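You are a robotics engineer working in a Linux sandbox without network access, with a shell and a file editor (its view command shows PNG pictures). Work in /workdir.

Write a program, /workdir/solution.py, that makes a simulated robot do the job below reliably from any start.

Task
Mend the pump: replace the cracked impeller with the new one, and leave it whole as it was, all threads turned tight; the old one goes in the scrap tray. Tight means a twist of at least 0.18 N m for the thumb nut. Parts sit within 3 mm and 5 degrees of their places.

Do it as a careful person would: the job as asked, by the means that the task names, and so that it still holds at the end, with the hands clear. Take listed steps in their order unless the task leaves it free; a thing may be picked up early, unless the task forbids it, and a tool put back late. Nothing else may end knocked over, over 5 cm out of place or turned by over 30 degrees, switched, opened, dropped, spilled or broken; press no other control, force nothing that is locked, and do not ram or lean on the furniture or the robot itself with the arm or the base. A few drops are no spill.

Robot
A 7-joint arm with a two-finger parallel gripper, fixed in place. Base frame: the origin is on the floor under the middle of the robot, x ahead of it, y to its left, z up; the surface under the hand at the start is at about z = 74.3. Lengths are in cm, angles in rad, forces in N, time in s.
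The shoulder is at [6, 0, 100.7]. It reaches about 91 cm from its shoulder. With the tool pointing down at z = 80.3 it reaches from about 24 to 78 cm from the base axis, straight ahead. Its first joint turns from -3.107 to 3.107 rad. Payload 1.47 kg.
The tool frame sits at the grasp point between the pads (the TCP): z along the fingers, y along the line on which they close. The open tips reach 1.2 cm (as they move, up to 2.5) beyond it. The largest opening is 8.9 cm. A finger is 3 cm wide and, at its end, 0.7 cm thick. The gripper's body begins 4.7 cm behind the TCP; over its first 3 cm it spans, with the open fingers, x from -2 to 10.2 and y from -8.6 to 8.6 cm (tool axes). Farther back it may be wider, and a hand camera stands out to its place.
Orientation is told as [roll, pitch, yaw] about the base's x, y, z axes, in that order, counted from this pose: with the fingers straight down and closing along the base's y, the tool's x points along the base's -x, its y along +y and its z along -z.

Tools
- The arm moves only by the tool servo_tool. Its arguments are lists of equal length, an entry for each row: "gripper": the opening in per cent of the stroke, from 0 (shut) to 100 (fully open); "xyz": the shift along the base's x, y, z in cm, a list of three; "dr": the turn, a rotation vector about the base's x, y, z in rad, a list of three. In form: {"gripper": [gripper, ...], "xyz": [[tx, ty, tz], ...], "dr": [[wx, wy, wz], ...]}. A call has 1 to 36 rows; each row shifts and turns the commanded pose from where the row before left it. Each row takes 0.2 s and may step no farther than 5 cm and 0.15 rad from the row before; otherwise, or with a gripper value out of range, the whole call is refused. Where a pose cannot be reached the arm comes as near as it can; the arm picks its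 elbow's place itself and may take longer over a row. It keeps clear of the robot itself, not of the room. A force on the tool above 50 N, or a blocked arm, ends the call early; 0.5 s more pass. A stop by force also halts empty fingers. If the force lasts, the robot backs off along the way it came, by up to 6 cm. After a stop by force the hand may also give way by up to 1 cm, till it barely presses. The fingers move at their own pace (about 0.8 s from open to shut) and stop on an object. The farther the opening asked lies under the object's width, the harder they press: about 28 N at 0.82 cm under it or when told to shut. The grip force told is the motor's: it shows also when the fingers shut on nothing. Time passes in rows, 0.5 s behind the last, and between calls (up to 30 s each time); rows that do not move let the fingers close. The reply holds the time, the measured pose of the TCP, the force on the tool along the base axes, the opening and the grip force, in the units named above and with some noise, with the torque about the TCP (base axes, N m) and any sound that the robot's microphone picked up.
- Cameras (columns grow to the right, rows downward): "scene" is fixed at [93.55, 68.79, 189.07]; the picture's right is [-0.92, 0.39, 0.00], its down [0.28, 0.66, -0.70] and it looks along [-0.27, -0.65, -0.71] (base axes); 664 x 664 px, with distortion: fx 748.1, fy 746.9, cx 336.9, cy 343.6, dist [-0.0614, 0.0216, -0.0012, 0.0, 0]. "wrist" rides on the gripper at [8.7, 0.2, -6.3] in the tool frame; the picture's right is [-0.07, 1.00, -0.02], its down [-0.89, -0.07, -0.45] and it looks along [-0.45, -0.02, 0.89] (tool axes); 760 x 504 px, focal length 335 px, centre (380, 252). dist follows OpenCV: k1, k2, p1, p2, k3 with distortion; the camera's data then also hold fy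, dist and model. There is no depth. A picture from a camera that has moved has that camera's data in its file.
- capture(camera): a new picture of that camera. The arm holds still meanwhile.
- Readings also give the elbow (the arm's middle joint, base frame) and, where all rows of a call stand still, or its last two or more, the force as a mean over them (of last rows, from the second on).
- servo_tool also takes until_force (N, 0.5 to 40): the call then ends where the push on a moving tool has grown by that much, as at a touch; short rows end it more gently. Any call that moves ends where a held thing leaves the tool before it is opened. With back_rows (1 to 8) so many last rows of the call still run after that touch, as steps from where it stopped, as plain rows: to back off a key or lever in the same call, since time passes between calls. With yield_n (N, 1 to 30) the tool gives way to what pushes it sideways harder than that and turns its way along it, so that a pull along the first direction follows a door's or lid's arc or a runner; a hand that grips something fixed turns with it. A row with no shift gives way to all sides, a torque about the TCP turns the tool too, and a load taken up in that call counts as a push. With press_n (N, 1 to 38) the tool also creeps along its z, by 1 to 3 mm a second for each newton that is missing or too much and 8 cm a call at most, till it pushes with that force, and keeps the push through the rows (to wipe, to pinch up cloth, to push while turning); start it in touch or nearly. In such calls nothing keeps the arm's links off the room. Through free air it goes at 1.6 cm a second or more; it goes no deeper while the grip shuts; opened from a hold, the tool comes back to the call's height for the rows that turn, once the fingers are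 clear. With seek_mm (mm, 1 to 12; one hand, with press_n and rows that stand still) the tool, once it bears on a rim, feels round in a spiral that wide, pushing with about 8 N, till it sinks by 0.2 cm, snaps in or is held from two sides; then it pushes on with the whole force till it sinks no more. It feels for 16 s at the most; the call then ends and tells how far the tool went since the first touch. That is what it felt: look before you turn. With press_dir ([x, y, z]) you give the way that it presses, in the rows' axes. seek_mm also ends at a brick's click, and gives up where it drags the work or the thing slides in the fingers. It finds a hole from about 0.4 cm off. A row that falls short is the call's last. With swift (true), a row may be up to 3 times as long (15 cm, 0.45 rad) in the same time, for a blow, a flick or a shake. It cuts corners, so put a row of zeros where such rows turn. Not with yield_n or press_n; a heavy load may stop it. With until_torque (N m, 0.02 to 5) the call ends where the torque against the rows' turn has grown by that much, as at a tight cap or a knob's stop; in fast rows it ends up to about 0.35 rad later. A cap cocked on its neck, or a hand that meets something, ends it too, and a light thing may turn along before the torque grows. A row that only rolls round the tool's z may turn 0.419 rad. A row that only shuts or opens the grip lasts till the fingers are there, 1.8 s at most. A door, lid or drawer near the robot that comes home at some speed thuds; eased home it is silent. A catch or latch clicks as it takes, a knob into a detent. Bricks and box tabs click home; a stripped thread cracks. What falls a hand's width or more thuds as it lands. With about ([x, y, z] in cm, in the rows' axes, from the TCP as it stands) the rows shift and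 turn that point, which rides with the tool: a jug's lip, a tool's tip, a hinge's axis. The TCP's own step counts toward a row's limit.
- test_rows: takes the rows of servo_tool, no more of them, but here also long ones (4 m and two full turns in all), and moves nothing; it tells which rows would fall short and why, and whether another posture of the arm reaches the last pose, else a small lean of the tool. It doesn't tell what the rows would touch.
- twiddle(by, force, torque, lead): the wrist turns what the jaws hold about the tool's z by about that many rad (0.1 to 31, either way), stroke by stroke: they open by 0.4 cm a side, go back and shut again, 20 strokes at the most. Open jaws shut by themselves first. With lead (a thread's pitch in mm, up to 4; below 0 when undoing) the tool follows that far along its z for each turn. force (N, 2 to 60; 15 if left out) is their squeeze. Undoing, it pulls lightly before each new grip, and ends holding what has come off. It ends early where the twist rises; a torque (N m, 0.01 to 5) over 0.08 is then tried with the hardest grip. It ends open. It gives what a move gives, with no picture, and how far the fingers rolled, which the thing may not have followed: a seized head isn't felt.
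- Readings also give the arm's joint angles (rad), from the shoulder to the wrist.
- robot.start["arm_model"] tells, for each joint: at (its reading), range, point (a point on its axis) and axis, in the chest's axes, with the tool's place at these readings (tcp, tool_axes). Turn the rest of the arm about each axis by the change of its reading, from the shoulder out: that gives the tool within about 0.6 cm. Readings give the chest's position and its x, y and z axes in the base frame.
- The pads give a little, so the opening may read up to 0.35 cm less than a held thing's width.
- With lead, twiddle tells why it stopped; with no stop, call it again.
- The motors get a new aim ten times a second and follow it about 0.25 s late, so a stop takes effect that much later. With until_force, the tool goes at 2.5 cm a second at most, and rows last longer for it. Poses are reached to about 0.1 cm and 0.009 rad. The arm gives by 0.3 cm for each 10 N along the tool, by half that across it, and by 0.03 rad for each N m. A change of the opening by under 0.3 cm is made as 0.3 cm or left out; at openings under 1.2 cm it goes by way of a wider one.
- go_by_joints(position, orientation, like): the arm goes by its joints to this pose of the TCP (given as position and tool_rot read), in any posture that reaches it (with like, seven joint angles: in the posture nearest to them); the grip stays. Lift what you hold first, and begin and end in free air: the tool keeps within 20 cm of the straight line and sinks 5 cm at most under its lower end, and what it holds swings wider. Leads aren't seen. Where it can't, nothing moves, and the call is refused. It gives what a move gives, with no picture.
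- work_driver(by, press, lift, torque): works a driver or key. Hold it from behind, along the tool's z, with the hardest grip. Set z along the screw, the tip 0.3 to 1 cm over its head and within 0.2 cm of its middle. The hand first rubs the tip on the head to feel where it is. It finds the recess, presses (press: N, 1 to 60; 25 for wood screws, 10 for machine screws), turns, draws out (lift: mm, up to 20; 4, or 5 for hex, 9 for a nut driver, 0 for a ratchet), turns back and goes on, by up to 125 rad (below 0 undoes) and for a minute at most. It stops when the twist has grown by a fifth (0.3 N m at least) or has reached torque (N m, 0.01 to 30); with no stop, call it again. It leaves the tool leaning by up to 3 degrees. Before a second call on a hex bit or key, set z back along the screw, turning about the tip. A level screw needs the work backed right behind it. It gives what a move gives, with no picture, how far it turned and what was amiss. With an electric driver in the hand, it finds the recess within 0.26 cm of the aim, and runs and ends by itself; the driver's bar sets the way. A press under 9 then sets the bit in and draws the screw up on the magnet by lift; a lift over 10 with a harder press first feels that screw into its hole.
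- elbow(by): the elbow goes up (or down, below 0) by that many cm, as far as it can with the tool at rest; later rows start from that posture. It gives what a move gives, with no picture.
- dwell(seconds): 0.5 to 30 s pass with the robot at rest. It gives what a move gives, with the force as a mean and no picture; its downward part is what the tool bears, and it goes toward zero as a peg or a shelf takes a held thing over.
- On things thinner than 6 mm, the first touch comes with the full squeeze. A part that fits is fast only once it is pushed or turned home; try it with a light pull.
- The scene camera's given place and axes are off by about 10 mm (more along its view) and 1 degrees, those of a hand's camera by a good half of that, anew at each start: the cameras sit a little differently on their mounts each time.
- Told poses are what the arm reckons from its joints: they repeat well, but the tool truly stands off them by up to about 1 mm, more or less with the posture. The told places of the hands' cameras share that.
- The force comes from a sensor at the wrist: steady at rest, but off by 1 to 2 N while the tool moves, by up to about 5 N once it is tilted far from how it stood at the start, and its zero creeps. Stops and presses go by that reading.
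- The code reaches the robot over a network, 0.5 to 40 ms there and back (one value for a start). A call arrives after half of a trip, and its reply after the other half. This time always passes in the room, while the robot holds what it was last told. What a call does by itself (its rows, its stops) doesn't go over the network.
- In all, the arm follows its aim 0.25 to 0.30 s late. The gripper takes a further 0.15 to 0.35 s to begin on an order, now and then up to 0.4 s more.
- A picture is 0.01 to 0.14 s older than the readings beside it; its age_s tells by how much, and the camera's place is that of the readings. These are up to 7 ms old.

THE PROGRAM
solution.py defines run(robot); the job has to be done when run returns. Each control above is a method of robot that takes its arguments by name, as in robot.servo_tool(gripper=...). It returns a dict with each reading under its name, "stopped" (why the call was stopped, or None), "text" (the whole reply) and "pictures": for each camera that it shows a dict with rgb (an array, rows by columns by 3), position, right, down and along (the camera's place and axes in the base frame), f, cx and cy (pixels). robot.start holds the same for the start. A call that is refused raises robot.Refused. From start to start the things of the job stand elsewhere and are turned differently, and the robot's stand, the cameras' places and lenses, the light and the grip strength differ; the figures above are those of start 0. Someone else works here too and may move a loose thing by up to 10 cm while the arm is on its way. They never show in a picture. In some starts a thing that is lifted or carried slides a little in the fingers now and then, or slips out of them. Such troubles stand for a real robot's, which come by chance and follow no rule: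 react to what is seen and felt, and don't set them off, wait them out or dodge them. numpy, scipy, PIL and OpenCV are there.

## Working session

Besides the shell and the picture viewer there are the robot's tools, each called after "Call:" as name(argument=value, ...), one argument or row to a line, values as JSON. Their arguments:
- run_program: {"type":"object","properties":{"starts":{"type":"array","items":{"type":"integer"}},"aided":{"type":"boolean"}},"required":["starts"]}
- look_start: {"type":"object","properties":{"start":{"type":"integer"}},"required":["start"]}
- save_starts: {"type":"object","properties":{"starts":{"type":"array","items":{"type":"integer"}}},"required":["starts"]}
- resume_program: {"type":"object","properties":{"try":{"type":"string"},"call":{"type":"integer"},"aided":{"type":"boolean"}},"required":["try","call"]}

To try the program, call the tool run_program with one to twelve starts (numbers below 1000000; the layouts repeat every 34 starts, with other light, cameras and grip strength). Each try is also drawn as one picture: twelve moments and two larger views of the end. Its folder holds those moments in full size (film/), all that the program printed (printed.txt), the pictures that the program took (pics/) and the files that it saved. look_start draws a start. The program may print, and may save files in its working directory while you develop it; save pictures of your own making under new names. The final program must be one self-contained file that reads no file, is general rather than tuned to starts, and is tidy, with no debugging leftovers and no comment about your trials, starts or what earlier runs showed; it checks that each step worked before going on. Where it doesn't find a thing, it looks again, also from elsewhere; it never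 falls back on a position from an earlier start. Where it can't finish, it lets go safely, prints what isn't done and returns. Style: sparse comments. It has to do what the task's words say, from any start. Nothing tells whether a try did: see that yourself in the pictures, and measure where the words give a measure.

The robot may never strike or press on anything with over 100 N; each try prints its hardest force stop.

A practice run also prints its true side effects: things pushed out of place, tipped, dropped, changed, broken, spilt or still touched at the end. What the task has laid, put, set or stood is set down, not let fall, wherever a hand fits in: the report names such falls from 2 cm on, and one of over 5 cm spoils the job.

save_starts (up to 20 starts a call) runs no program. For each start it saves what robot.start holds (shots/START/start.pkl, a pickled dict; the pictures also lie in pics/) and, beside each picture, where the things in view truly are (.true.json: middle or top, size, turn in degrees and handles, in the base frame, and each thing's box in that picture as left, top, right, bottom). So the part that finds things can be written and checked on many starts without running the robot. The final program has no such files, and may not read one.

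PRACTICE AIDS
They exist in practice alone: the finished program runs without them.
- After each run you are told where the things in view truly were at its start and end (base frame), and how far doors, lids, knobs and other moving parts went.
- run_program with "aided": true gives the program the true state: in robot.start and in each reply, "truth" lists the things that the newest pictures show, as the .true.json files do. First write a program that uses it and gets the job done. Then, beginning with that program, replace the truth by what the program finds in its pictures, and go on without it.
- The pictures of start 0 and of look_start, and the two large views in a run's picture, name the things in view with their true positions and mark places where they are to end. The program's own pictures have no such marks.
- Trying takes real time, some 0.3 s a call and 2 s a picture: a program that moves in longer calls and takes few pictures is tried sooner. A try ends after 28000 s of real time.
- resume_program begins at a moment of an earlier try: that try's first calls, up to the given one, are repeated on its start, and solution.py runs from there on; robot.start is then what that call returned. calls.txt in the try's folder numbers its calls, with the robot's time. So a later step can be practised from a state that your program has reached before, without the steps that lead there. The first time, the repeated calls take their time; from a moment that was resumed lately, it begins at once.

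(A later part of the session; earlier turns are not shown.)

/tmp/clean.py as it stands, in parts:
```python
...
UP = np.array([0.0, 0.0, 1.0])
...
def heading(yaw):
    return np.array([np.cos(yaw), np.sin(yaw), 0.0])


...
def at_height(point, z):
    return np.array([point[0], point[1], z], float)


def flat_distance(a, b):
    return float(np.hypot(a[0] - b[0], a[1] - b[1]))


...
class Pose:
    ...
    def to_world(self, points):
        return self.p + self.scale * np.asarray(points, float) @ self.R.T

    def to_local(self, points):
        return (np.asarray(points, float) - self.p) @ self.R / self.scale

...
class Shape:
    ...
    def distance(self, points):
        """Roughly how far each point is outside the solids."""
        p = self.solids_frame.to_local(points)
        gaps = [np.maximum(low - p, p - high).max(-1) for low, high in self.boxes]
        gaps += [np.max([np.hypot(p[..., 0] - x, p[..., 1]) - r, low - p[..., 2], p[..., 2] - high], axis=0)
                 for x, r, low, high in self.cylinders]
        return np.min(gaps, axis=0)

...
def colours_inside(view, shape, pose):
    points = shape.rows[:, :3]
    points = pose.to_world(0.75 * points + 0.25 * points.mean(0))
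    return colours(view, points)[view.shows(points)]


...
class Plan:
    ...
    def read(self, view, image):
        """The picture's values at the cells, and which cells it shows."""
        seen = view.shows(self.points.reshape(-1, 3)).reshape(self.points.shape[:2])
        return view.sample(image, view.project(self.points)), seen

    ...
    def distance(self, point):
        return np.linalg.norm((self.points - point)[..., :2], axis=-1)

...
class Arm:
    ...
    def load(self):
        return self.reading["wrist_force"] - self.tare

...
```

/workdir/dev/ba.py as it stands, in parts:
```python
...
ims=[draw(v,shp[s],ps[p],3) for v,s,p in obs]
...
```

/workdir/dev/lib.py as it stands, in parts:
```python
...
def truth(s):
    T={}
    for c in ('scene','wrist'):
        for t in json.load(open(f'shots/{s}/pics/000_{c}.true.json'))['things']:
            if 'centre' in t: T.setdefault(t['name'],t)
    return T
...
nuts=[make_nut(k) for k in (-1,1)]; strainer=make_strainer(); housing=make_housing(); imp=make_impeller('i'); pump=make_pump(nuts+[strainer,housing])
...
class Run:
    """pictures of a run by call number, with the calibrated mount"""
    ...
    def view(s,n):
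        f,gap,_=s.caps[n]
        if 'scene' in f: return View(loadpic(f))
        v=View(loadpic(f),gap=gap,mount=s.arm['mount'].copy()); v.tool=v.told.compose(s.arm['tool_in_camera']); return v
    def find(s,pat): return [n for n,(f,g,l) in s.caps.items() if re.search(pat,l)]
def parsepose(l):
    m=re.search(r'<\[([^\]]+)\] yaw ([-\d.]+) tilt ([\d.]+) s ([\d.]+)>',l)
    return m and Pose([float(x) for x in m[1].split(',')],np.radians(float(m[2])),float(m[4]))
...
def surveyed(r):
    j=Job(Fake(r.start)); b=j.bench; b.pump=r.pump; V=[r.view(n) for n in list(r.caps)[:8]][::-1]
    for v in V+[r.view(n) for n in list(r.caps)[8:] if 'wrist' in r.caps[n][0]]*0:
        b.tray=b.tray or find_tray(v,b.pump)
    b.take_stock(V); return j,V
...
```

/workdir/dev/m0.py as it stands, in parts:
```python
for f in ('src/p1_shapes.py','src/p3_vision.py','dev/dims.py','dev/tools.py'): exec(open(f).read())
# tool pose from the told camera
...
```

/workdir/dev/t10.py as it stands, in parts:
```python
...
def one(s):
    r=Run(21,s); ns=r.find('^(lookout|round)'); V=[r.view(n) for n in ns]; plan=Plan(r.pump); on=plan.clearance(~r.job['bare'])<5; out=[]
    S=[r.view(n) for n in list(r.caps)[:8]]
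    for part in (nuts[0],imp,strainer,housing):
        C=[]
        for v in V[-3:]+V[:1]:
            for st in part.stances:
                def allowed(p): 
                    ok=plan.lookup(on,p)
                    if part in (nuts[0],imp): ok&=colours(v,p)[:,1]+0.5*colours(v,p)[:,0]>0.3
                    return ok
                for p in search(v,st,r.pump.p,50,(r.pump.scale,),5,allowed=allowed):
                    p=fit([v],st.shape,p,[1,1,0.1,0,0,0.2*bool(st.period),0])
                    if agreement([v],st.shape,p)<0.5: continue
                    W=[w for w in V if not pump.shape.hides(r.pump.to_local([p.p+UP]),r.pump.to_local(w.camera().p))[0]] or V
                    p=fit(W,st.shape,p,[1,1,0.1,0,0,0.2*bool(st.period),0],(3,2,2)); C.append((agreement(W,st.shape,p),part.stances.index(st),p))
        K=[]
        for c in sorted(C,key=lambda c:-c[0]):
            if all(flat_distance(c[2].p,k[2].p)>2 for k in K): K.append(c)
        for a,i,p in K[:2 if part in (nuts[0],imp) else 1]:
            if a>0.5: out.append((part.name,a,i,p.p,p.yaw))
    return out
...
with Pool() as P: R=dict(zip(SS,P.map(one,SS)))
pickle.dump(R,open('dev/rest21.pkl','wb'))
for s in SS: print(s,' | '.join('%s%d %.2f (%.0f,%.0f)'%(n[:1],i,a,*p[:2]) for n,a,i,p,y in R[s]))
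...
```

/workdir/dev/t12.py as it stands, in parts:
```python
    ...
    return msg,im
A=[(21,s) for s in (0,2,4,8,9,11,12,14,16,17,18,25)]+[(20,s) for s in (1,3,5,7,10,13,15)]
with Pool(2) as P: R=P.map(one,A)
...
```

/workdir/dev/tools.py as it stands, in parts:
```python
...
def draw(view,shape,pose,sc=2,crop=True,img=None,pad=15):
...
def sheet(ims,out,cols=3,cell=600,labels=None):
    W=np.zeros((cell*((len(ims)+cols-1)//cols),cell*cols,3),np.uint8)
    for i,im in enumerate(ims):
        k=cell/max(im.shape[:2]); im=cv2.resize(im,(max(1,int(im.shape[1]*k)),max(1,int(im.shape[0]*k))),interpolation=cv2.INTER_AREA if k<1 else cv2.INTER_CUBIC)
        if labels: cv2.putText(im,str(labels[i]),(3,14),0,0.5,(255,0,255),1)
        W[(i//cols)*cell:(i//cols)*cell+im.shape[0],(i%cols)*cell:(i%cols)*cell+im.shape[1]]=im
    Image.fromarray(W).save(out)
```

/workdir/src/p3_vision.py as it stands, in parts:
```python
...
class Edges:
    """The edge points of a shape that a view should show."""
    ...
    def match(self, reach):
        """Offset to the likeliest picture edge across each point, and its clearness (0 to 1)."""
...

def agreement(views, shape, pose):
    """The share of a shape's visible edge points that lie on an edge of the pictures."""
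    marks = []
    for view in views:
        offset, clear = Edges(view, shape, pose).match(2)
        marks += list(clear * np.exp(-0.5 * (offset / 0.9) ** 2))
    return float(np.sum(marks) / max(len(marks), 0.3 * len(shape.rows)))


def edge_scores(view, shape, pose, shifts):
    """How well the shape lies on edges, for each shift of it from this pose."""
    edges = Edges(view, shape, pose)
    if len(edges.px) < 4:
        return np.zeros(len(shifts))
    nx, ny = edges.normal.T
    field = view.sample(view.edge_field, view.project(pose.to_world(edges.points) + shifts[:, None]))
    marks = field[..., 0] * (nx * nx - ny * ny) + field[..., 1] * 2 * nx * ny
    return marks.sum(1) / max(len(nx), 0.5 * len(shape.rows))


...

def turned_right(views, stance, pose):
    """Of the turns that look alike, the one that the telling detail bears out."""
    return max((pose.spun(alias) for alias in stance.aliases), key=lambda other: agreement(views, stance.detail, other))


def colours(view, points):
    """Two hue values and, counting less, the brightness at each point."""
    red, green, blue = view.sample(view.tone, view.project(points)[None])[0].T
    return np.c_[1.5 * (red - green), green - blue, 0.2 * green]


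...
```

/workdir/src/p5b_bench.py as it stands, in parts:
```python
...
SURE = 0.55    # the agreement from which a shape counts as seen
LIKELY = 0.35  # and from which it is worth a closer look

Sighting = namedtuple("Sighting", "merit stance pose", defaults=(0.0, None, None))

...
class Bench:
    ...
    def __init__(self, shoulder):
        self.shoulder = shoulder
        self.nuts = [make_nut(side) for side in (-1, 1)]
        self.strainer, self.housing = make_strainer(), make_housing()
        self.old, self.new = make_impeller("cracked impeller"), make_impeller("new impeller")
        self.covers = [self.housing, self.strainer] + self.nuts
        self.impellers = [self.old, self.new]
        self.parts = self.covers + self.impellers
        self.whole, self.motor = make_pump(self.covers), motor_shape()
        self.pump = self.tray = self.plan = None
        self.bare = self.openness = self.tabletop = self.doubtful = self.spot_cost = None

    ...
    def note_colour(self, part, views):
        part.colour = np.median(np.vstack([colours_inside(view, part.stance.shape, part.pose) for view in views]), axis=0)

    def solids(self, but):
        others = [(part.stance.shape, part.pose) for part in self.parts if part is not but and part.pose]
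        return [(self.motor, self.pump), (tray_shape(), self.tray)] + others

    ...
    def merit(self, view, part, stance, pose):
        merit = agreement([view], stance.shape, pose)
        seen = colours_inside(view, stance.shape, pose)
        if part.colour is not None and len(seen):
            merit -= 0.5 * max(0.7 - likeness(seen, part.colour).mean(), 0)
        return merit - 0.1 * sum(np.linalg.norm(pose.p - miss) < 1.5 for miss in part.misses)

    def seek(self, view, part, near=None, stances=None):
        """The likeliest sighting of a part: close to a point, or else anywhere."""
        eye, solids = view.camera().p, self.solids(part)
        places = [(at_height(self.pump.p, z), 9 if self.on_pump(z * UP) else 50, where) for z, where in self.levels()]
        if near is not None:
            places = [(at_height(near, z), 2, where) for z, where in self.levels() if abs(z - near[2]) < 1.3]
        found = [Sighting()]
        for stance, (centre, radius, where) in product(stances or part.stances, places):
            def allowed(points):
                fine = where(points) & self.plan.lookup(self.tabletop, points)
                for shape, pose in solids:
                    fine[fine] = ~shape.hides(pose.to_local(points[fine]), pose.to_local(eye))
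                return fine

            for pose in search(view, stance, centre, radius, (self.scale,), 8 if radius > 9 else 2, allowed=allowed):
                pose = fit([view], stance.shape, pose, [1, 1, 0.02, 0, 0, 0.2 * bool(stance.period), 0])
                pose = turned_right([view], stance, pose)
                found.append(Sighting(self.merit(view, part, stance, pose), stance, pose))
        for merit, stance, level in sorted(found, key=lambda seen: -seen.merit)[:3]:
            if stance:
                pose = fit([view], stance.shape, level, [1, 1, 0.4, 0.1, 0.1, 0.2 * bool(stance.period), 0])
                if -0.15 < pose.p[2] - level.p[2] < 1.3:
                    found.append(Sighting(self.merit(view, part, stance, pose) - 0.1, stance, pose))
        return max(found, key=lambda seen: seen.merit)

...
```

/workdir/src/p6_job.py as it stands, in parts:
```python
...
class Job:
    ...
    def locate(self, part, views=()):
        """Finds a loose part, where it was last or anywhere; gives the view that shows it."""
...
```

```bash
cd /workdir; sed -i "2s#.*#exec(''.join(open(f).read() for f in sorted(glob.glob('src/p[1-6]*.py'))+['dev/tools.py']))#" dev/lib.py; time python dev/t12.py
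```

```text
multiprocessing.pool.RemoteTraceback: 
"""
Traceback (most recent call last):
  File "/workdir/dev/t12.py", line 4, in one
    r=Run(*a); j,V=surveyed(r); b=j.bench; t=time.process_time()
  File "<string>", line 37, in __init__
IndexError: list index out of range
"""

The above exception was the direct cause of the following exception:

Traceback (most recent call last):
  File "/workdir/dev/t12.py", line 21, in <module>
    with Pool(2) as P: R=P.map(one,A)
                         ~~~~~^^^^^^^
IndexError: list index out of range

real	1m23.577s
user	2m29.601s
sys	0m2.693s
```

```bash
cd /workdir; ls -d runs/020*; for d in runs/020*; do echo $d $(ls $d | grep -c state); done; sed -i 's/for s in (1,3,5,7,10,13,15)/for s in (3,5,7,10,13,15)/' dev/t12.py; time python dev/t12.py
```

```text
runs/020_start10
runs/020_start11
runs/020_start12
runs/020_start13
runs/020_start14
runs/020_start15
runs/020_start16
runs/020_start17
runs/020_start18
runs/020_start3
runs/020_start5
runs/020_start7
runs/020_start10 29
runs/020_start11 10
runs/020_start12 27
runs/020_start13 15
runs/020_start14 27
runs/020_start15 10
runs/020_start16 27
runs/020_start17 28
runs/020_start18 27
runs/020_start3 29
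runs/020_start5 29
runs/020_start7 26
(21, 0) new err 0.06 view 1 9.9s | t d22 r58 yaw0.0 c0.00 0.3s | t d20 r52 yaw0.0 c0.01 0.2s | s d29 r63 yaw0.8 c0.04 0.1s | h d18 r45 yaw-0.8 c0.04 0.1s
(21, 2) new err 0.08 view 1 9.6s | t d22 r50 yaw0.0 c0.00 0.2s | t d21 r45 yaw0.0 c0.00 0.2s | s d24 r57 yaw0.0 c0.00 0.2s | h d16 r41 yaw0.0 c0.02 0.2s
(21, 4) new err 0.03 view 1 9.3s | t d22 r57 yaw0.0 c0.00 0.2s | t d28 r59 yaw0.0 c-0.00 0.2s | s d23 r50 yaw0.0 c0.00 0.2s | h d18 r64 yaw-0.8 c0.05 0.2s
(21, 8) new err 0.09 view 0 4.4s | t d22 r61 yaw0.0 c0.00 0.2s | t d20 r54 yaw0.0 c0.01 0.2s | s d29 r65 yaw0.8 c0.04 0.1s | h d18 r50 yaw0.8 c0.04 0.1s
(21, 9) new err 0.17 view 1 9.1s | t d23 r49 yaw0.0 c-0.00 0.2s | t d22 r44 yaw0.0 c0.00 0.2s | s d28 r57 yaw0.0 c-0.00 0.2s | h d32 r50 yaw-0.8 c0.04 0.2s
(21, 11) new err 43.39 view 0 4.8s | t d22 r56 yaw0.0 c0.00 0.2s | t d21 r51 yaw0.0 c0.00 0.2s | s d24 r63 yaw0.0 c0.00 0.2s | h d16 r48 yaw0.0 c0.00 0.2s
(21, 12) new err 0.02 view 1 9.6s | t d25 r53 yaw0.0 c-0.00 0.2s | t d22 r47 yaw0.0 c0.00 0.2s | s d33 r56 yaw0.8 c0.04 0.2s | h d32 r45 yaw0.0 c0.00 0.2s
(21, 14) new err 0.11 view 1 8.7s | t d22 r55 yaw0.0 c0.00 0.2s | t d20 r50 yaw0.0 c0.00 0.2s | s d29 r60 yaw0.8 c0.04 0.2s | h d21 r42 yaw0.0 c0.00 0.1s
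(21, 16) new err 19.19 view 0 5.4s | t d23 r59 yaw0.0 c0.00 0.3s | t d20 r54 yaw0.0 c0.02 0.2s | s d30 r63 yaw-0.8 c0.04 0.2s | h d20 r45 yaw-0.8 c0.05 0.1s
(21, 17) new err 0.02 view 0 4.6s | t d22 r59 yaw0.0 c0.00 0.2s | t d28 r62 yaw0.0 c-0.00 0.2s | s d21 r51 yaw0.0 c0.02 0.2s | h d35 r58 yaw-0.8 c0.04 0.1s
(21, 18) new err 0.03 view 1 9.8s | t d23 r57 yaw0.0 c0.00 0.2s | t d29 r56 yaw0.0 c-0.00 0.2s | s d22 r65 yaw0.0 c0.00 0.2s | h d21 r47 yaw0.0 c0.01 0.2s
(21, 25) new err 0.05 view 1 8.9s | t d21 r57 yaw0.0 c0.00 0.3s | t d20 r52 yaw0.0 c0.00 0.2s | s d22 r64 yaw0.0 c-0.00 0.2s | h d16 r47 yaw0.0 c0.01 0.2s
(20, 3) new err 0.05 view 1 9.4s | t d22 r55 yaw0.0 c0.00 0.2s | t d20 r50 yaw0.0 c0.01 0.2s | s d22 r63 yaw0.0 c-0.00 0.2s | h d30 r53 yaw-0.8 c0.04 0.2s
(20, 5) new err 0.03 view 0 5.3s | t d24 r56 yaw0.0 c0.01 0.2s | t d20 r51 yaw0.0 c0.01 0.2s | s d29 r62 yaw0.8 c0.04 0.2s | h d21 r43 yaw0.0 c0.00 0.2s
(20, 7) new err 0.03 view 1 9.9s | t d23 r57 yaw0.0 c0.00 0.2s | t d28 r61 yaw0.0 c-0.00 0.2s | s d23 r49 yaw0.0 c0.00 0.2s | h d35 r66 yaw0.8 c0.04 0.1s
(20, 10) new err 14.04 view 0 4.8s | t d22 r51 yaw0.0 c0.00 0.2s | t d26 r56 yaw0.0 c-0.00 0.2s | s d22 r43 yaw0.0 c0.00 0.2s | h d34 r56 yaw0.0 c0.00 0.1s
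(20, 13) new err 0.07 view 1 9.4s | t d23 r51 yaw0.0 c0.00 0.3s | t d29 r54 yaw0.0 c-0.00 0.3s | s d23 r43 yaw0.0 c0.00 0.2s | h d30 r63 yaw0.0 c0.00 0.2s
(20, 15) new err 0.02 view 0 4.5s | t d22 r59 yaw0.0 c0.00 0.3s | t d27 r62 yaw0.0 c-0.00 0.2s | s d22 r51 yaw0.0 c0.00 0.1s | h d35 r61 yaw-0.8 c0.04 0.1s
real	1m29.160s
user	2m49.221s
sys	0m2.453s
```

```bash
cd /workdir; cat > dev/t13.py <<'PYEOF'
exec(open('dev/lib.py').read())
from multiprocessing import Pool
def one(a):
    r=Run(*a); j,V=surveyed(r); b=j.bench; T=truth(r.start)['new impeller']; msg=str(a); ims=[]
    for v in V[:2]:
        s=b.seek(v,b.new)
        if s.pose is None: continue
        ok=flat_distance(s.pose.p,T['centre'])<1; c=colours_inside(v,s.stance.shape,s.pose)
        msg+=' | %s %.2f %s z%.1f %s'%('OK ' if ok else 'bad',s.merit,s.stance,s.pose.p[2]-b.table,np.median(c,0).round(2))
        if not ok and s.merit>0.5: ims.append(draw(v,s.stance.shape,s.pose,4,pad=25))
    return msg+' nut %s'%b.nuts[0].colour.round(2),ims
A=[(21,s) for s in (0,2,4,8,9,11,12,14,16,17,18,25)]+[(20,s) for s in (3,5,7,10,13,15)]
with Pool(2) as P: R=P.map(one,A)
for m,_ in R: print(m)
sheet([i for _,x in R for i in x],'v/false.png',5,260)
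PYEOF
time python dev/t13.py
```

```text
(21, 0) | bad 0.56 st2.56 z18.1 [-0.07  0.03  0.85] | OK  0.84 st0.00 z-0.0 [0.14 0.75 1.01] nut [0.22 0.42 1.05]
(21, 2) | bad 0.52 st2.56 z11.8 [ 0.04 -0.04  0.81] | OK  0.85 st0.00 z-0.0 [0.35 0.89 0.97] nut [0.44 0.68 0.95]
(21, 4) | bad 0.59 st2.56 z16.4 [-0.02 -0.05  0.81] | OK  0.90 st0.00 z-0.0 [0.19 0.73 0.97] nut [0.24 0.66 0.97]
(21, 8) | OK  0.81 st0.00 z-0.0 [0.31 1.16 0.96] | OK  0.79 st0.00 z-0.0 [0.3  0.96 0.97] nut [0.34 0.78 0.95]
(21, 9) | bad 0.57 st2.56 z17.1 [ 0.02 -0.03  0.83] | OK  0.82 st0.00 z-0.0 [0.31 0.89 0.95] nut [0.3  0.64 0.94]
(21, 11) | bad 0.63 st2.56 z-0.0 [0.25 0.4  1.01] | OK  0.89 st0.00 z-0.0 [0.29 0.81 0.98] nut [0.27 0.52 0.98]
(21, 12) | bad 0.54 st2.56 z18.6 [0.02 0.03 0.81] | OK  0.84 st0.00 z-0.0 [0.25 0.83 0.97] nut [0.35 0.83 1.01]
(21, 14) | bad 0.58 st2.56 z15.5 [0.22 0.19 0.85] | OK  0.79 st0.00 z-0.0 [0.28 1.33 0.96] nut [0.35 0.53 0.93]
(21, 16) | bad 0.68 st2.56 z-0.0 [ 1.1  -0.05  0.77] | OK  0.82 st0.00 z-0.0 [0.43 1.11 0.98] nut [0.4  0.45 0.92]
(21, 17) | OK  0.89 st0.00 z-0.0 [0.26 1.09 0.98] | OK  0.89 st0.00 z-0.0 [0.25 0.85 0.98] nut [0.41 0.57 0.98]
(21, 18) | bad 0.58 st2.56 z-0.0 [-0.    0.12  0.99] | OK  0.91 st0.00 z0.0 [0.28 0.66 0.96] nut [0.33 0.73 1.03]
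(21, 25) | bad 0.54 st2.56 z-0.0 [-0.01 -0.02  1.02] | OK  0.67 st0.00 z-0.0 [0.21 1.33 0.96] nut [0.41 0.51 0.96]
(20, 3) | bad 0.53 st2.56 z17.1 [-0.1  -0.01  0.86] | OK  0.83 st0.00 z-0.0 [0.12 0.99 0.99] nut [0.33 0.63 0.99]
(20, 5) | OK  0.87 st0.00 z-0.0 [0.2  0.69 1.01] | OK  0.72 st0.00 z-0.0 [0.19 0.64 0.98] nut [0.22 0.59 0.98]
(20, 7) | bad 0.56 st2.56 z17.7 [ 0.06 -0.01  0.84] | OK  0.86 st0.00 z-0.0 [0.29 0.77 0.99] nut [0.39 0.55 1.03]
(20, 10) | bad 0.63 st2.56 z16.8 [-0.07 -0.01  0.82] | OK  0.86 st0.00 z-0.0 [0.06 1.02 0.95] nut [0.15 0.67 0.9 ]
(20, 13) | bad 0.59 st0.00 z0.0 [0.16 0.14 0.97] | OK  0.86 st0.00 z-0.0 [0.16 0.61 0.98] nut [0.21 0.66 1.  ]
(20, 15) | OK  0.83 st0.00 z-0.0 [0.38 0.75 1.  ] | OK  0.87 st0.00 z-0.0 [0.32 0.46 1.02] nut [0.37 0.43 0.98]
real	1m35.318s
user	3m4.587s
sys	0m1.435s
```

View /workdir/v/false.png

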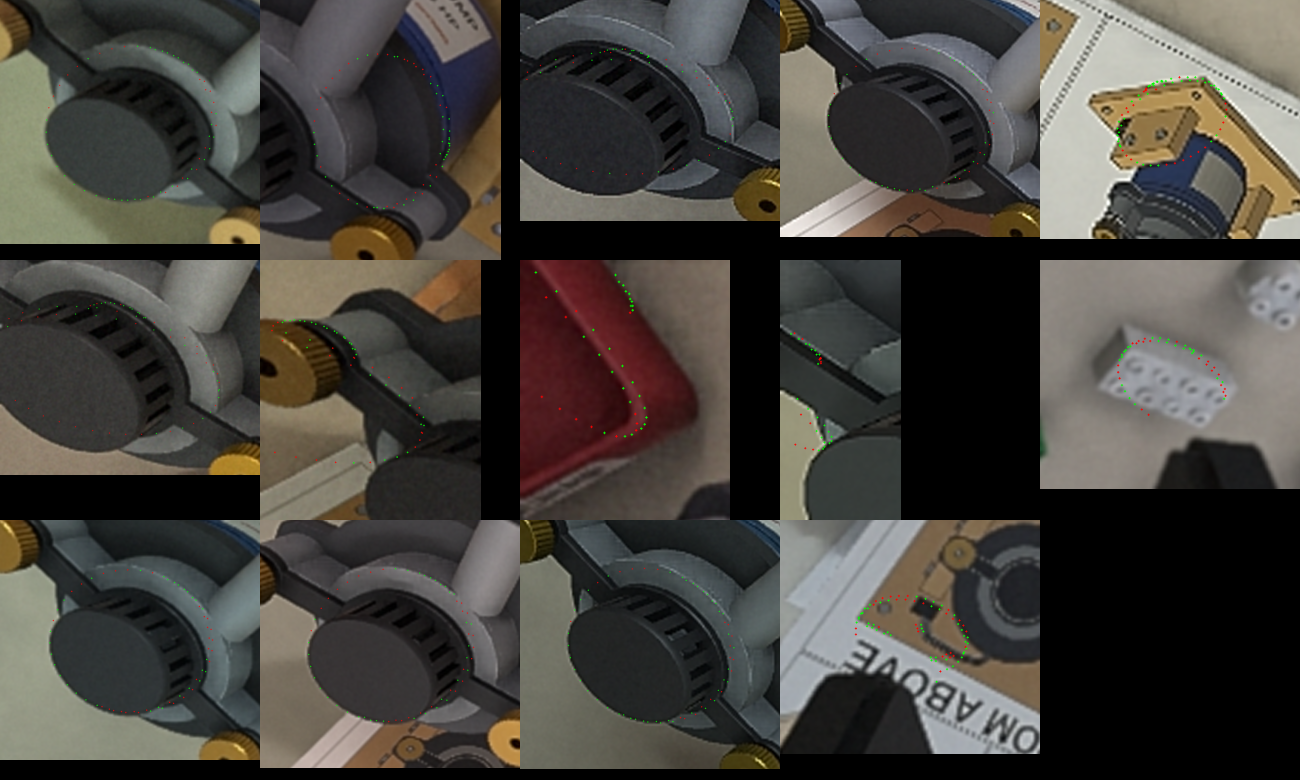

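View /workdir/v/spots.png

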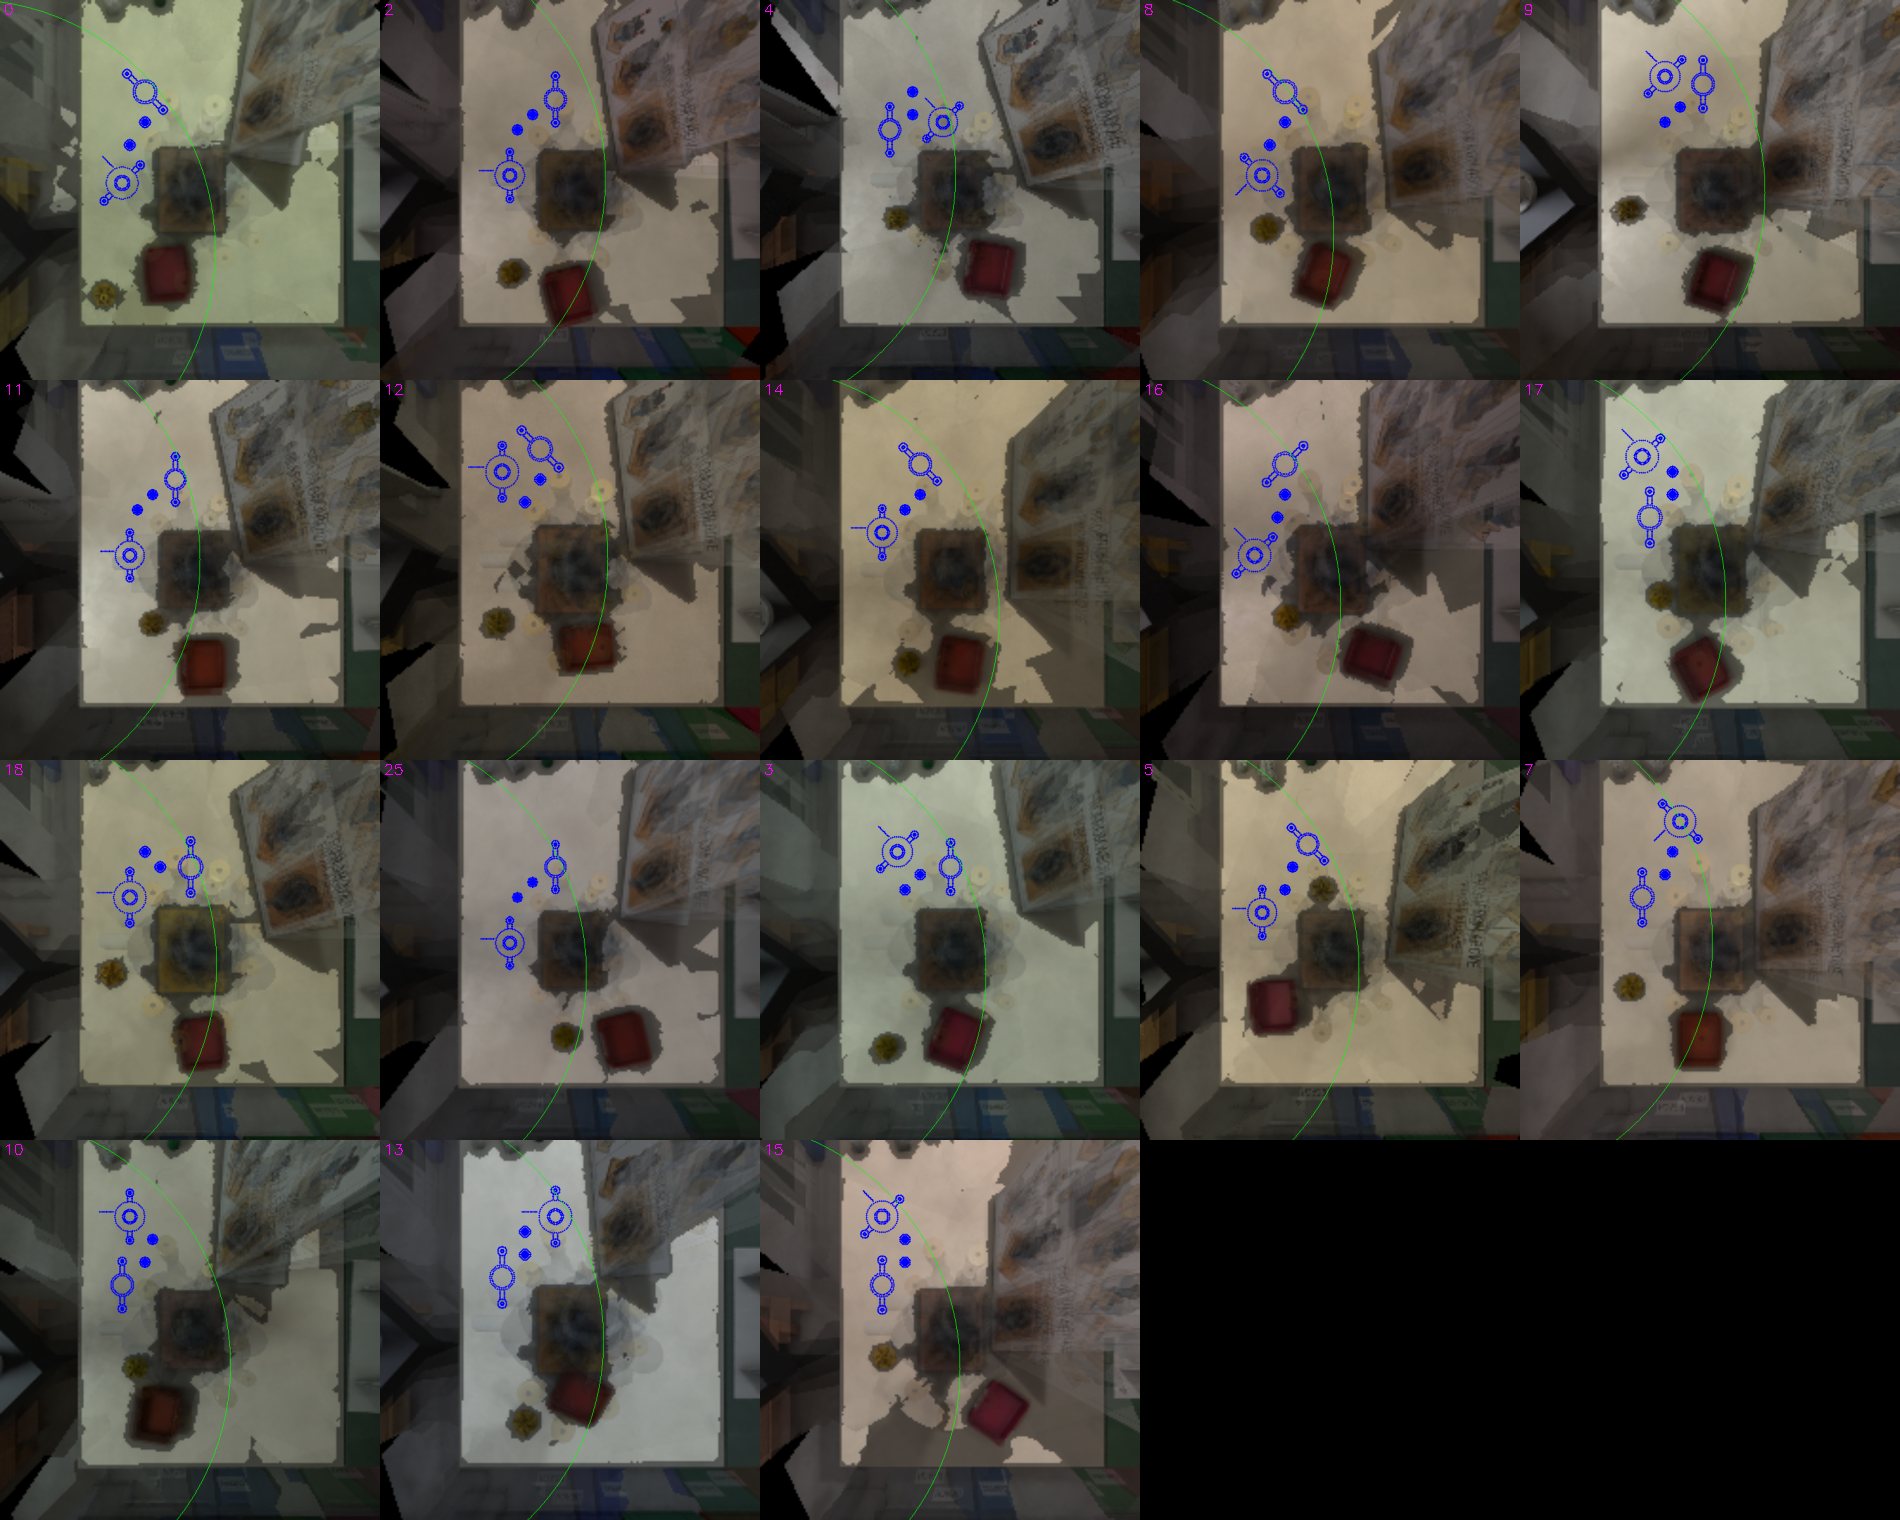

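```bash
cd /workdir; cat > dev/ed.py <<'PYEOF'
def sub(f,a,b):
    f='/workdir/src/'+f; s=open(f).read(); assert s.count(a)==1,(f,a,s.count(a)); open(f,'w').write(s.replace(a,b))
def between(f,a,b,new):
    f='/workdir/src/'+f; s=open(f).read(); i=s.index(a); k=s.index(b,i+1); open(f,'w').write(s[:i]+new+s[k:])
PYEOF
python - <<'PYEOF'
exec(open('/workdir/dev/ed.py').read())
sub('p3_vision.py',"np.c_[1.5 * (red - green), green - blue, 0.2 * green]","np.c_[np.tanh(1.5 * (red - green)), np.tanh(green - blue), 0.2 * green]")
sub('p5b_bench.py',"        self.covers = [","        self.new.colour = np.array(YELLOW)\n        self.covers = [")
sub('p5b_bench.py',"closer look\n","closer look\nYELLOW = (0.26, 0.68, 0.98)\n")
PYEOF
cat > dev/t14.py <<'PYEOF'
exec(open('dev/lib.py').read())
from multiprocessing import Pool
REF=pickle.load(open('dev/rest21.pkl','rb'))
def setup(s):
    r=Run(21,s); j,V=surveyed(r); b=j.bench; j.lookouts=lambda near=None: iter(())
    v=j.locate(b.new,V); b.note_colour(b.new,[v])
    n=r.find('< seek +cracked')
    if n: b.old.pose=parsepose(r.caps[n[0]][2]); b.note_colour(b.old,[r.view(n[0])])
    for p in b.parts: p.pose=None
    W=[r.view(n) for n in r.find('^(lookout|round)')]
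    for name,a,i,p,yaw in REF[s]:
        pose=Pose(p,yaw,b.scale)
        if name=='i':
            c=np.median(np.vstack([colours_inside(w,b.new.stances[i].shape,pose) for w in W]),0)
            part=b.new if b.old.colour is None else min(b.impellers,key=lambda q:np.linalg.norm(q.colour-c)+(q.pose is not None))
        else: part=[q for q in b.parts if q.name==name and q.pose is None][0]
        if part.pose is None: part.pose,part.stance,part.ref=pose,part.stances[i],a
    return r,j,b,W
def one(s):
    r,j,b,W=setup(s); msg=''; ims=[]
    for part in b.parts:
        msg+='%2d %-4s %s:'%(s,part.name[:4],'%s %.2f'%(part.stance,part.ref) if part.pose else 'none       ')
        for v in W[-3:]+W[:1]:
            x=b.seek(v,part)
            if x.pose is None: continue
            ok=part.pose and flat_distance(x.pose.p,part.pose.p)<1.5
            msg+=' %s%.2f'%('  ' if ok and x.stance is part.stance else ' ~' if ok else ' X',x.merit)
            if not ok and x.merit>0.55: ims.append((draw(v,x.stance.shape,x.pose,4,pad=20),'%d %s %s %.2f z%.0f'%(s,part.name[:4],x.stance,x.merit,x.pose.p[2]-b.table)))
        msg+='\n' if b.parts.index(part)%2 else '   |   '
    return msg,ims
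if __name__=='__main__':
    with Pool(2) as P: R=P.map(one,list(REF))
    for m,_ in R: print(m,end='')
    I=[i for _,x in R for i in x][:48]; sheet([i[0] for i in I],'v/false.png',8,200,[i[1] for i in I])
PYEOF
time python dev/t14.py
```

```text
Still running in the background as job /tmp/bash_jobs.1000/1c5e4e1c62e9 (pid 3991).
```

```bash
cat /tmp/bash_jobs.1000/1c5e4e1c62e9/stdout /tmp/bash_jobs.1000/1c5e4e1c62e9/stderr
```

```text
 0 hous none       :  X0.59  X0.66  X0.58  X0.31   |    0 stra st0.00 0.78:   0.79   0.74   0.80  X0.48
 0 thum st0.89 0.50:  X0.64  X0.62  X0.53  X0.58   |    0 thum none       :  X0.64  X0.62  X0.53  X0.60
 0 crac st0.00 0.75:   0.76   0.78   0.85  X0.52   |    0 new  st0.00 0.77:   0.80   0.77   0.86  X0.31
 2 hous st0.00 0.76:   0.79   0.82   0.79  X0.33   |    2 stra st3.14 0.73:  X0.26   0.71   0.68  ~0.73
 2 thum st0.00 0.76:   0.78   0.77   0.83  X0.44   |    2 thum st3.14 0.72:  X0.64  ~0.77   0.72  X0.44
 2 crac st0.00 0.81:   0.88   0.79   0.84  X0.45   |    2 new  st2.56 0.77:  X0.36   0.86   0.92  X0.32
 4 hous st0.00 0.81:   0.81   0.85   0.83  X0.43   |    4 stra st0.00 0.83:  X0.40   0.93   0.84  X0.43
 4 thum st0.00 0.81:  X0.83   0.90   0.84   0.84   |    4 thum st3.14 0.79:   0.83  ~0.83  ~0.82  X0.76
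 4 crac st0.00 0.81:  X0.48   0.78   0.78   0.88   |    4 new  st0.00 0.82:  X0.33   0.67   0.77   0.90
 8 hous st0.00 0.71:   0.78   0.78   0.80  X0.29   |    8 stra st0.00 0.76:   0.83   0.78   0.76  X0.37
 8 thum st3.14 0.69:   0.73  ~0.71  X0.43  X0.44   |    8 thum st3.14 0.68:  ~0.72   0.70  X0.43  X0.46
 8 crac st0.00 0.73:   0.79  X0.92   0.85  X0.47   |    8 new  st0.00 0.74:   0.81   0.80   0.82  X0.23
 9 hous st0.00 0.80:   0.82   0.84   0.84   0.76   |    9 stra st0.00 0.84:   0.90   0.89   0.83  X0.42
 9 thum st3.14 0.79:   0.78  ~0.79  ~0.81   0.84   |    9 thum st0.00 0.62:  X0.64  X0.57  X0.58  X0.80
 9 crac st0.00 0.82:   0.84   0.89   0.90  X0.51   |    9 new  st2.56 0.72:   0.73  X0.38  X0.45  X0.25
11 hous none       :  X0.39  X0.37  X0.44  X0.58   |   11 stra none       :  X0.48  X0.74  X0.74  X0.84
11 thum st0.00 0.82:  X0.84  ~0.82  ~0.77  X0.61   |   11 thum st3.14 0.81:   0.84   0.80  X0.66  X0.63
11 crac none       :  X0.52  X0.69  X0.79  X0.64   |   11 new  st0.00 0.84:  X0.34   0.85   0.88  X0.30
12 hous st0.00 0.77:   0.82   0.83   0.82  X0.35   |   12 stra st0.00 0.82:  X0.41   0.84   0.86  X0.47
12 thum st0.89 0.58:  X0.40  X0.36  X0.39  X0.36   |   12 thum st0.89 0.58:  X0.42  X0.36  X0.39  X0.36
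12 crac st0.00 0.84:   0.86   0.87   0.88  X0.47   |   12 new  st2.56 0.64:   0.63   0.53  X0.33  X0.23
14 hous st0.00 0.78:   0.78   0.82   0.80   0.81   |   14 stra st0.00 0.82:   0.79   0.82   0.80  X0.46
14 thum st0.00 0.81:   0.87   0.81  X0.62  X0.69   |   14 thum st0.00 0.76:   0.84   0.80   0.78  ~0.73
14 crac st0.00 0.77:   0.77   0.76   0.81  X0.51   |   14 new  st0.00 0.80:   0.83   0.80   0.84  X0.24
16 hous st0.00 0.71:   0.77   0.75   0.80  X0.29   |   16 stra st0.00 0.77:  X0.33   0.88   0.82  X0.43
16 thum st0.89 0.68:  X0.32   0.66   0.72  X0.57   |   16 thum st0.89 0.53:  X0.32  X0.56  X0.56  X0.55
16 crac st2.56 0.71:  X0.49  X0.55  X0.48   0.71   |   16 new  st0.00 0.74:  X0.49   0.45   0.66   0.80
17 hous none       :  X0.39  X0.41  X0.43  X0.54   |   17 stra none       :  X0.46  X0.76  X0.73  X0.82
17 thum st3.14 0.73:  ~0.85   0.81  ~0.87  X0.82   |   17 thum st3.14 0.71:   0.83  ~0.88  ~0.81   0.83
17 crac none       :  X0.55  X0.80  X0.71  X0.64   |   17 new  st0.00 0.73:   0.85   0.87   0.87  X0.30
18 hous st0.00 0.83:   0.82   0.86   0.86  X0.28   |   18 stra st0.00 0.84:   0.88   0.88   0.87  X0.42
18 thum st0.00 0.89:   0.92   0.90  X0.59  X0.53   |   18 thum st3.14 0.85:   0.83   0.86   0.63  X0.54
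18 crac st0.00 0.87:   0.88   0.90   0.64  X0.54   |   18 new  st2.56 0.69:   0.65   0.57  X0.47  X0.45
25 hous st0.00 0.55:   0.66   0.63   0.65  X0.35   |   25 stra st0.00 0.75:  X0.34   0.76   0.72   0.83
25 thum st0.00 0.74:   0.81   0.75   0.76  ~0.70   |   25 thum st0.00 0.64:   0.78  ~0.65  X0.51  ~0.74
25 crac st2.56 0.66:  X0.43   0.39  X0.47   0.61   |   25 new  st0.00 0.69:  X0.36   0.71   0.68   0.75

real	15m43.086s
user	30m10.251s
sys	0m1.924s
```

View /workdir/v/false.png

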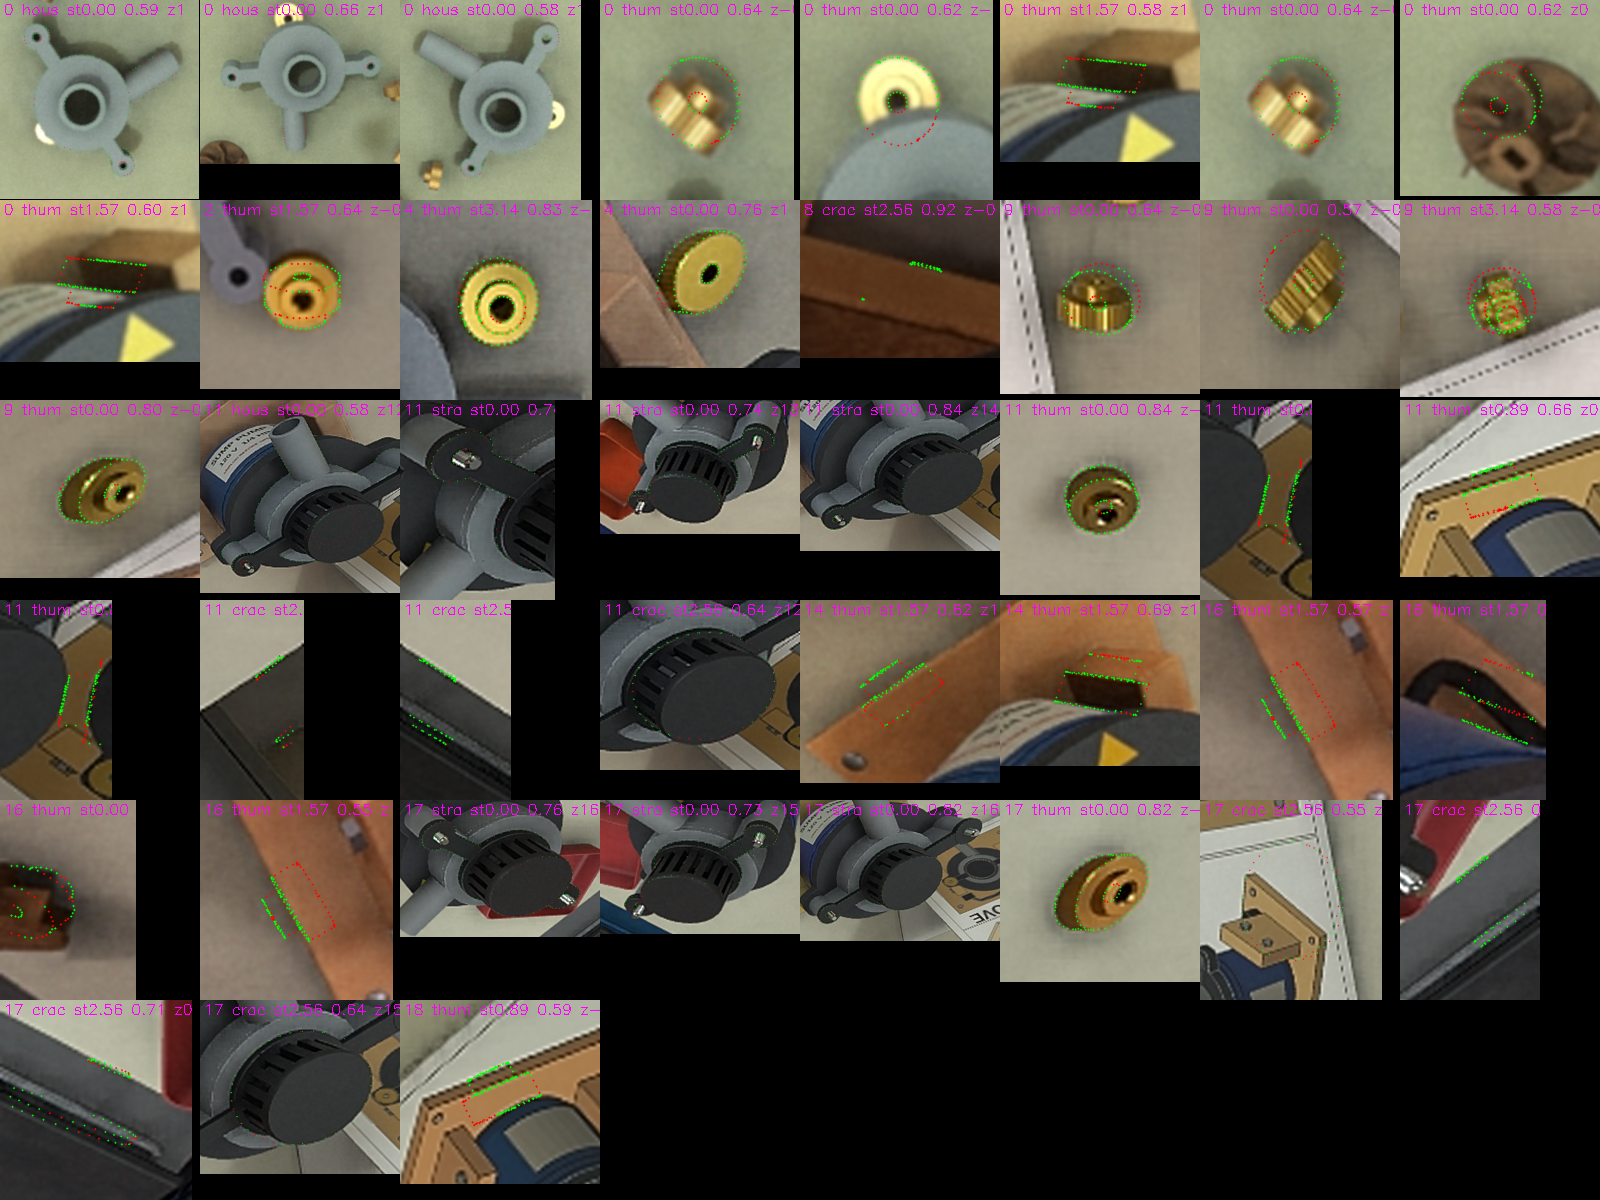

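```bash
cd /workdir; python - <<'PYEOF'
exec(open('/workdir/dev/ed.py').read())
between('p3_vision.py',"def agreement(","def edge_scores",'''def agreement(view, shape, pose):
    """The share of a shape's visible edge points that lie on an edge of the picture:
    the mean of that for all, and that for the direction in which it is least."""
    edges = Edges(view, shape, pose)
    offset, clear = edges.match(2)
    marks = clear * np.exp(-0.5 * (offset / 0.9) ** 2)
    facing = (edges.normal @ np.array([heading(a)[:2] for a in np.arange(6) * np.pi / 6]).T) ** 2
    least = (marks @ facing / (facing.sum(0) + 1)).min()
    return float(marks.sum() / max(len(marks), 0.3 * len(shape.rows)) + least) / 2


''')
import re,glob
for f in glob.glob('/workdir/src/p*.py'):
    s=open(f).read(); s=s.replace("agreement([view],","agreement(view,").replace("turned_right([view],","turned_right(view,").replace("turned_right(views,","turned_right(view,").replace("agreement(views,","agreement(view,"); open(f,'w').write(s)
sub('p5b_bench.py',"        return merit - 0.1 * sum(","""        middle = pose.to_world(UP * stance.height / 2)
        merit -= 0.4 * any(shape.distance(other.to_local(middle)) < -0.2 for shape, other in self.solids(part)[2:])
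        return merit - 0.1 * sum(""")
PYEOF
grep -n "def merit" -A12 src/p5b_bench.py
cat > dev/t15.py <<'PYEOF'
exec(open('dev/t14.py').read().split("def one")[0])
def one(s):
    r,j,b,W=setup(s); msg=''; ims=[]
    for n in r.find('^close'):
        l=r.caps[n][2]; c=np.array(eval(l[l.index('['):])); v=r.view(n)
        part=b.housing if 'housing' in l else b.strainer if 'strainer' in l else b.new if 'new' in l else b.old if 'impeller' in l else min(b.nuts,key=lambda q:flat_distance(q.pose.p,c) if q.pose else 3)
        if part in (b.housing,b.strainer) and part.stance is part.upright and part.pose: continue
        xs=[b.seek(v,part,at_height(c,b.table),[st]) for st in part.stances]; x=max(xs,key=lambda x:x.merit)
        if x.pose is None: continue
        lab='%d %s %s z%.1f t%.0f'%(s,x.stance,' '.join('%.0f'%(100*y.merit) for y in xs),x.pose.p[2]-b.table,np.degrees(x.pose.tilt))
        if part in b.nuts or x.stance is not part.upright or x.merit<0.7: ims.append((draw(v,x.stance.shape,x.pose,3,pad=12),lab))
        else: msg+=lab+'; '
    return msg,ims
with Pool(2) as P: R=P.map(one,list(REF))
print(''.join(m for m,_ in R))
I=[i for _,x in R for i in x]; sheet([i[0] for i in I],'v/close.png',7,270,[i[1] for i in I])
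PYEOF
time python dev/t15.py
```

```text
105:    def merit(self, view, part, stance, pose):
106-        merit = agreement(view, stance.shape, pose)
107-        seen = colours_inside(view, stance.shape, pose)
108-        if part.colour is not None and len(seen):
109-            merit -= 0.5 * max(0.7 - likeness(seen, part.colour).mean(), 0)
110-        middle = pose.to_world(UP * stance.height / 2)
111-        merit -= 0.4 * any(shape.distance(other.to_local(middle)) < -0.2 for shape, other in self.solids(part)[2:])
112-        return merit - 0.1 * sum(np.linalg.norm(pose.p - miss) < 1.5 for miss in part.misses)
113-
114-    def seek(self, view, part, near=None, stances=None):
115-        """The likeliest sighting of a part: close to a point, or else anywhere."""
116-        eye, solids = view.camera().p, self.solids(part)
117-        places = [(at_height(self.pump.p, z), 9 if self.on_pump(z * UP) else 50, where) for z, where in self.levels()]
0 st0.00 80 34 z0.0 t0; 0 st0.00 79 31 z-0.0 t0; 9 st0.00 85 37 z-0.0 t0; 16 st0.00 80 31 z-0.0 t0; 17 st0.00 83 33 z0.0 t0; 18 st0.00 85 38 z0.0 t0; 
real	1m5.942s
user	1m55.717s
sys	0m1.623s
```

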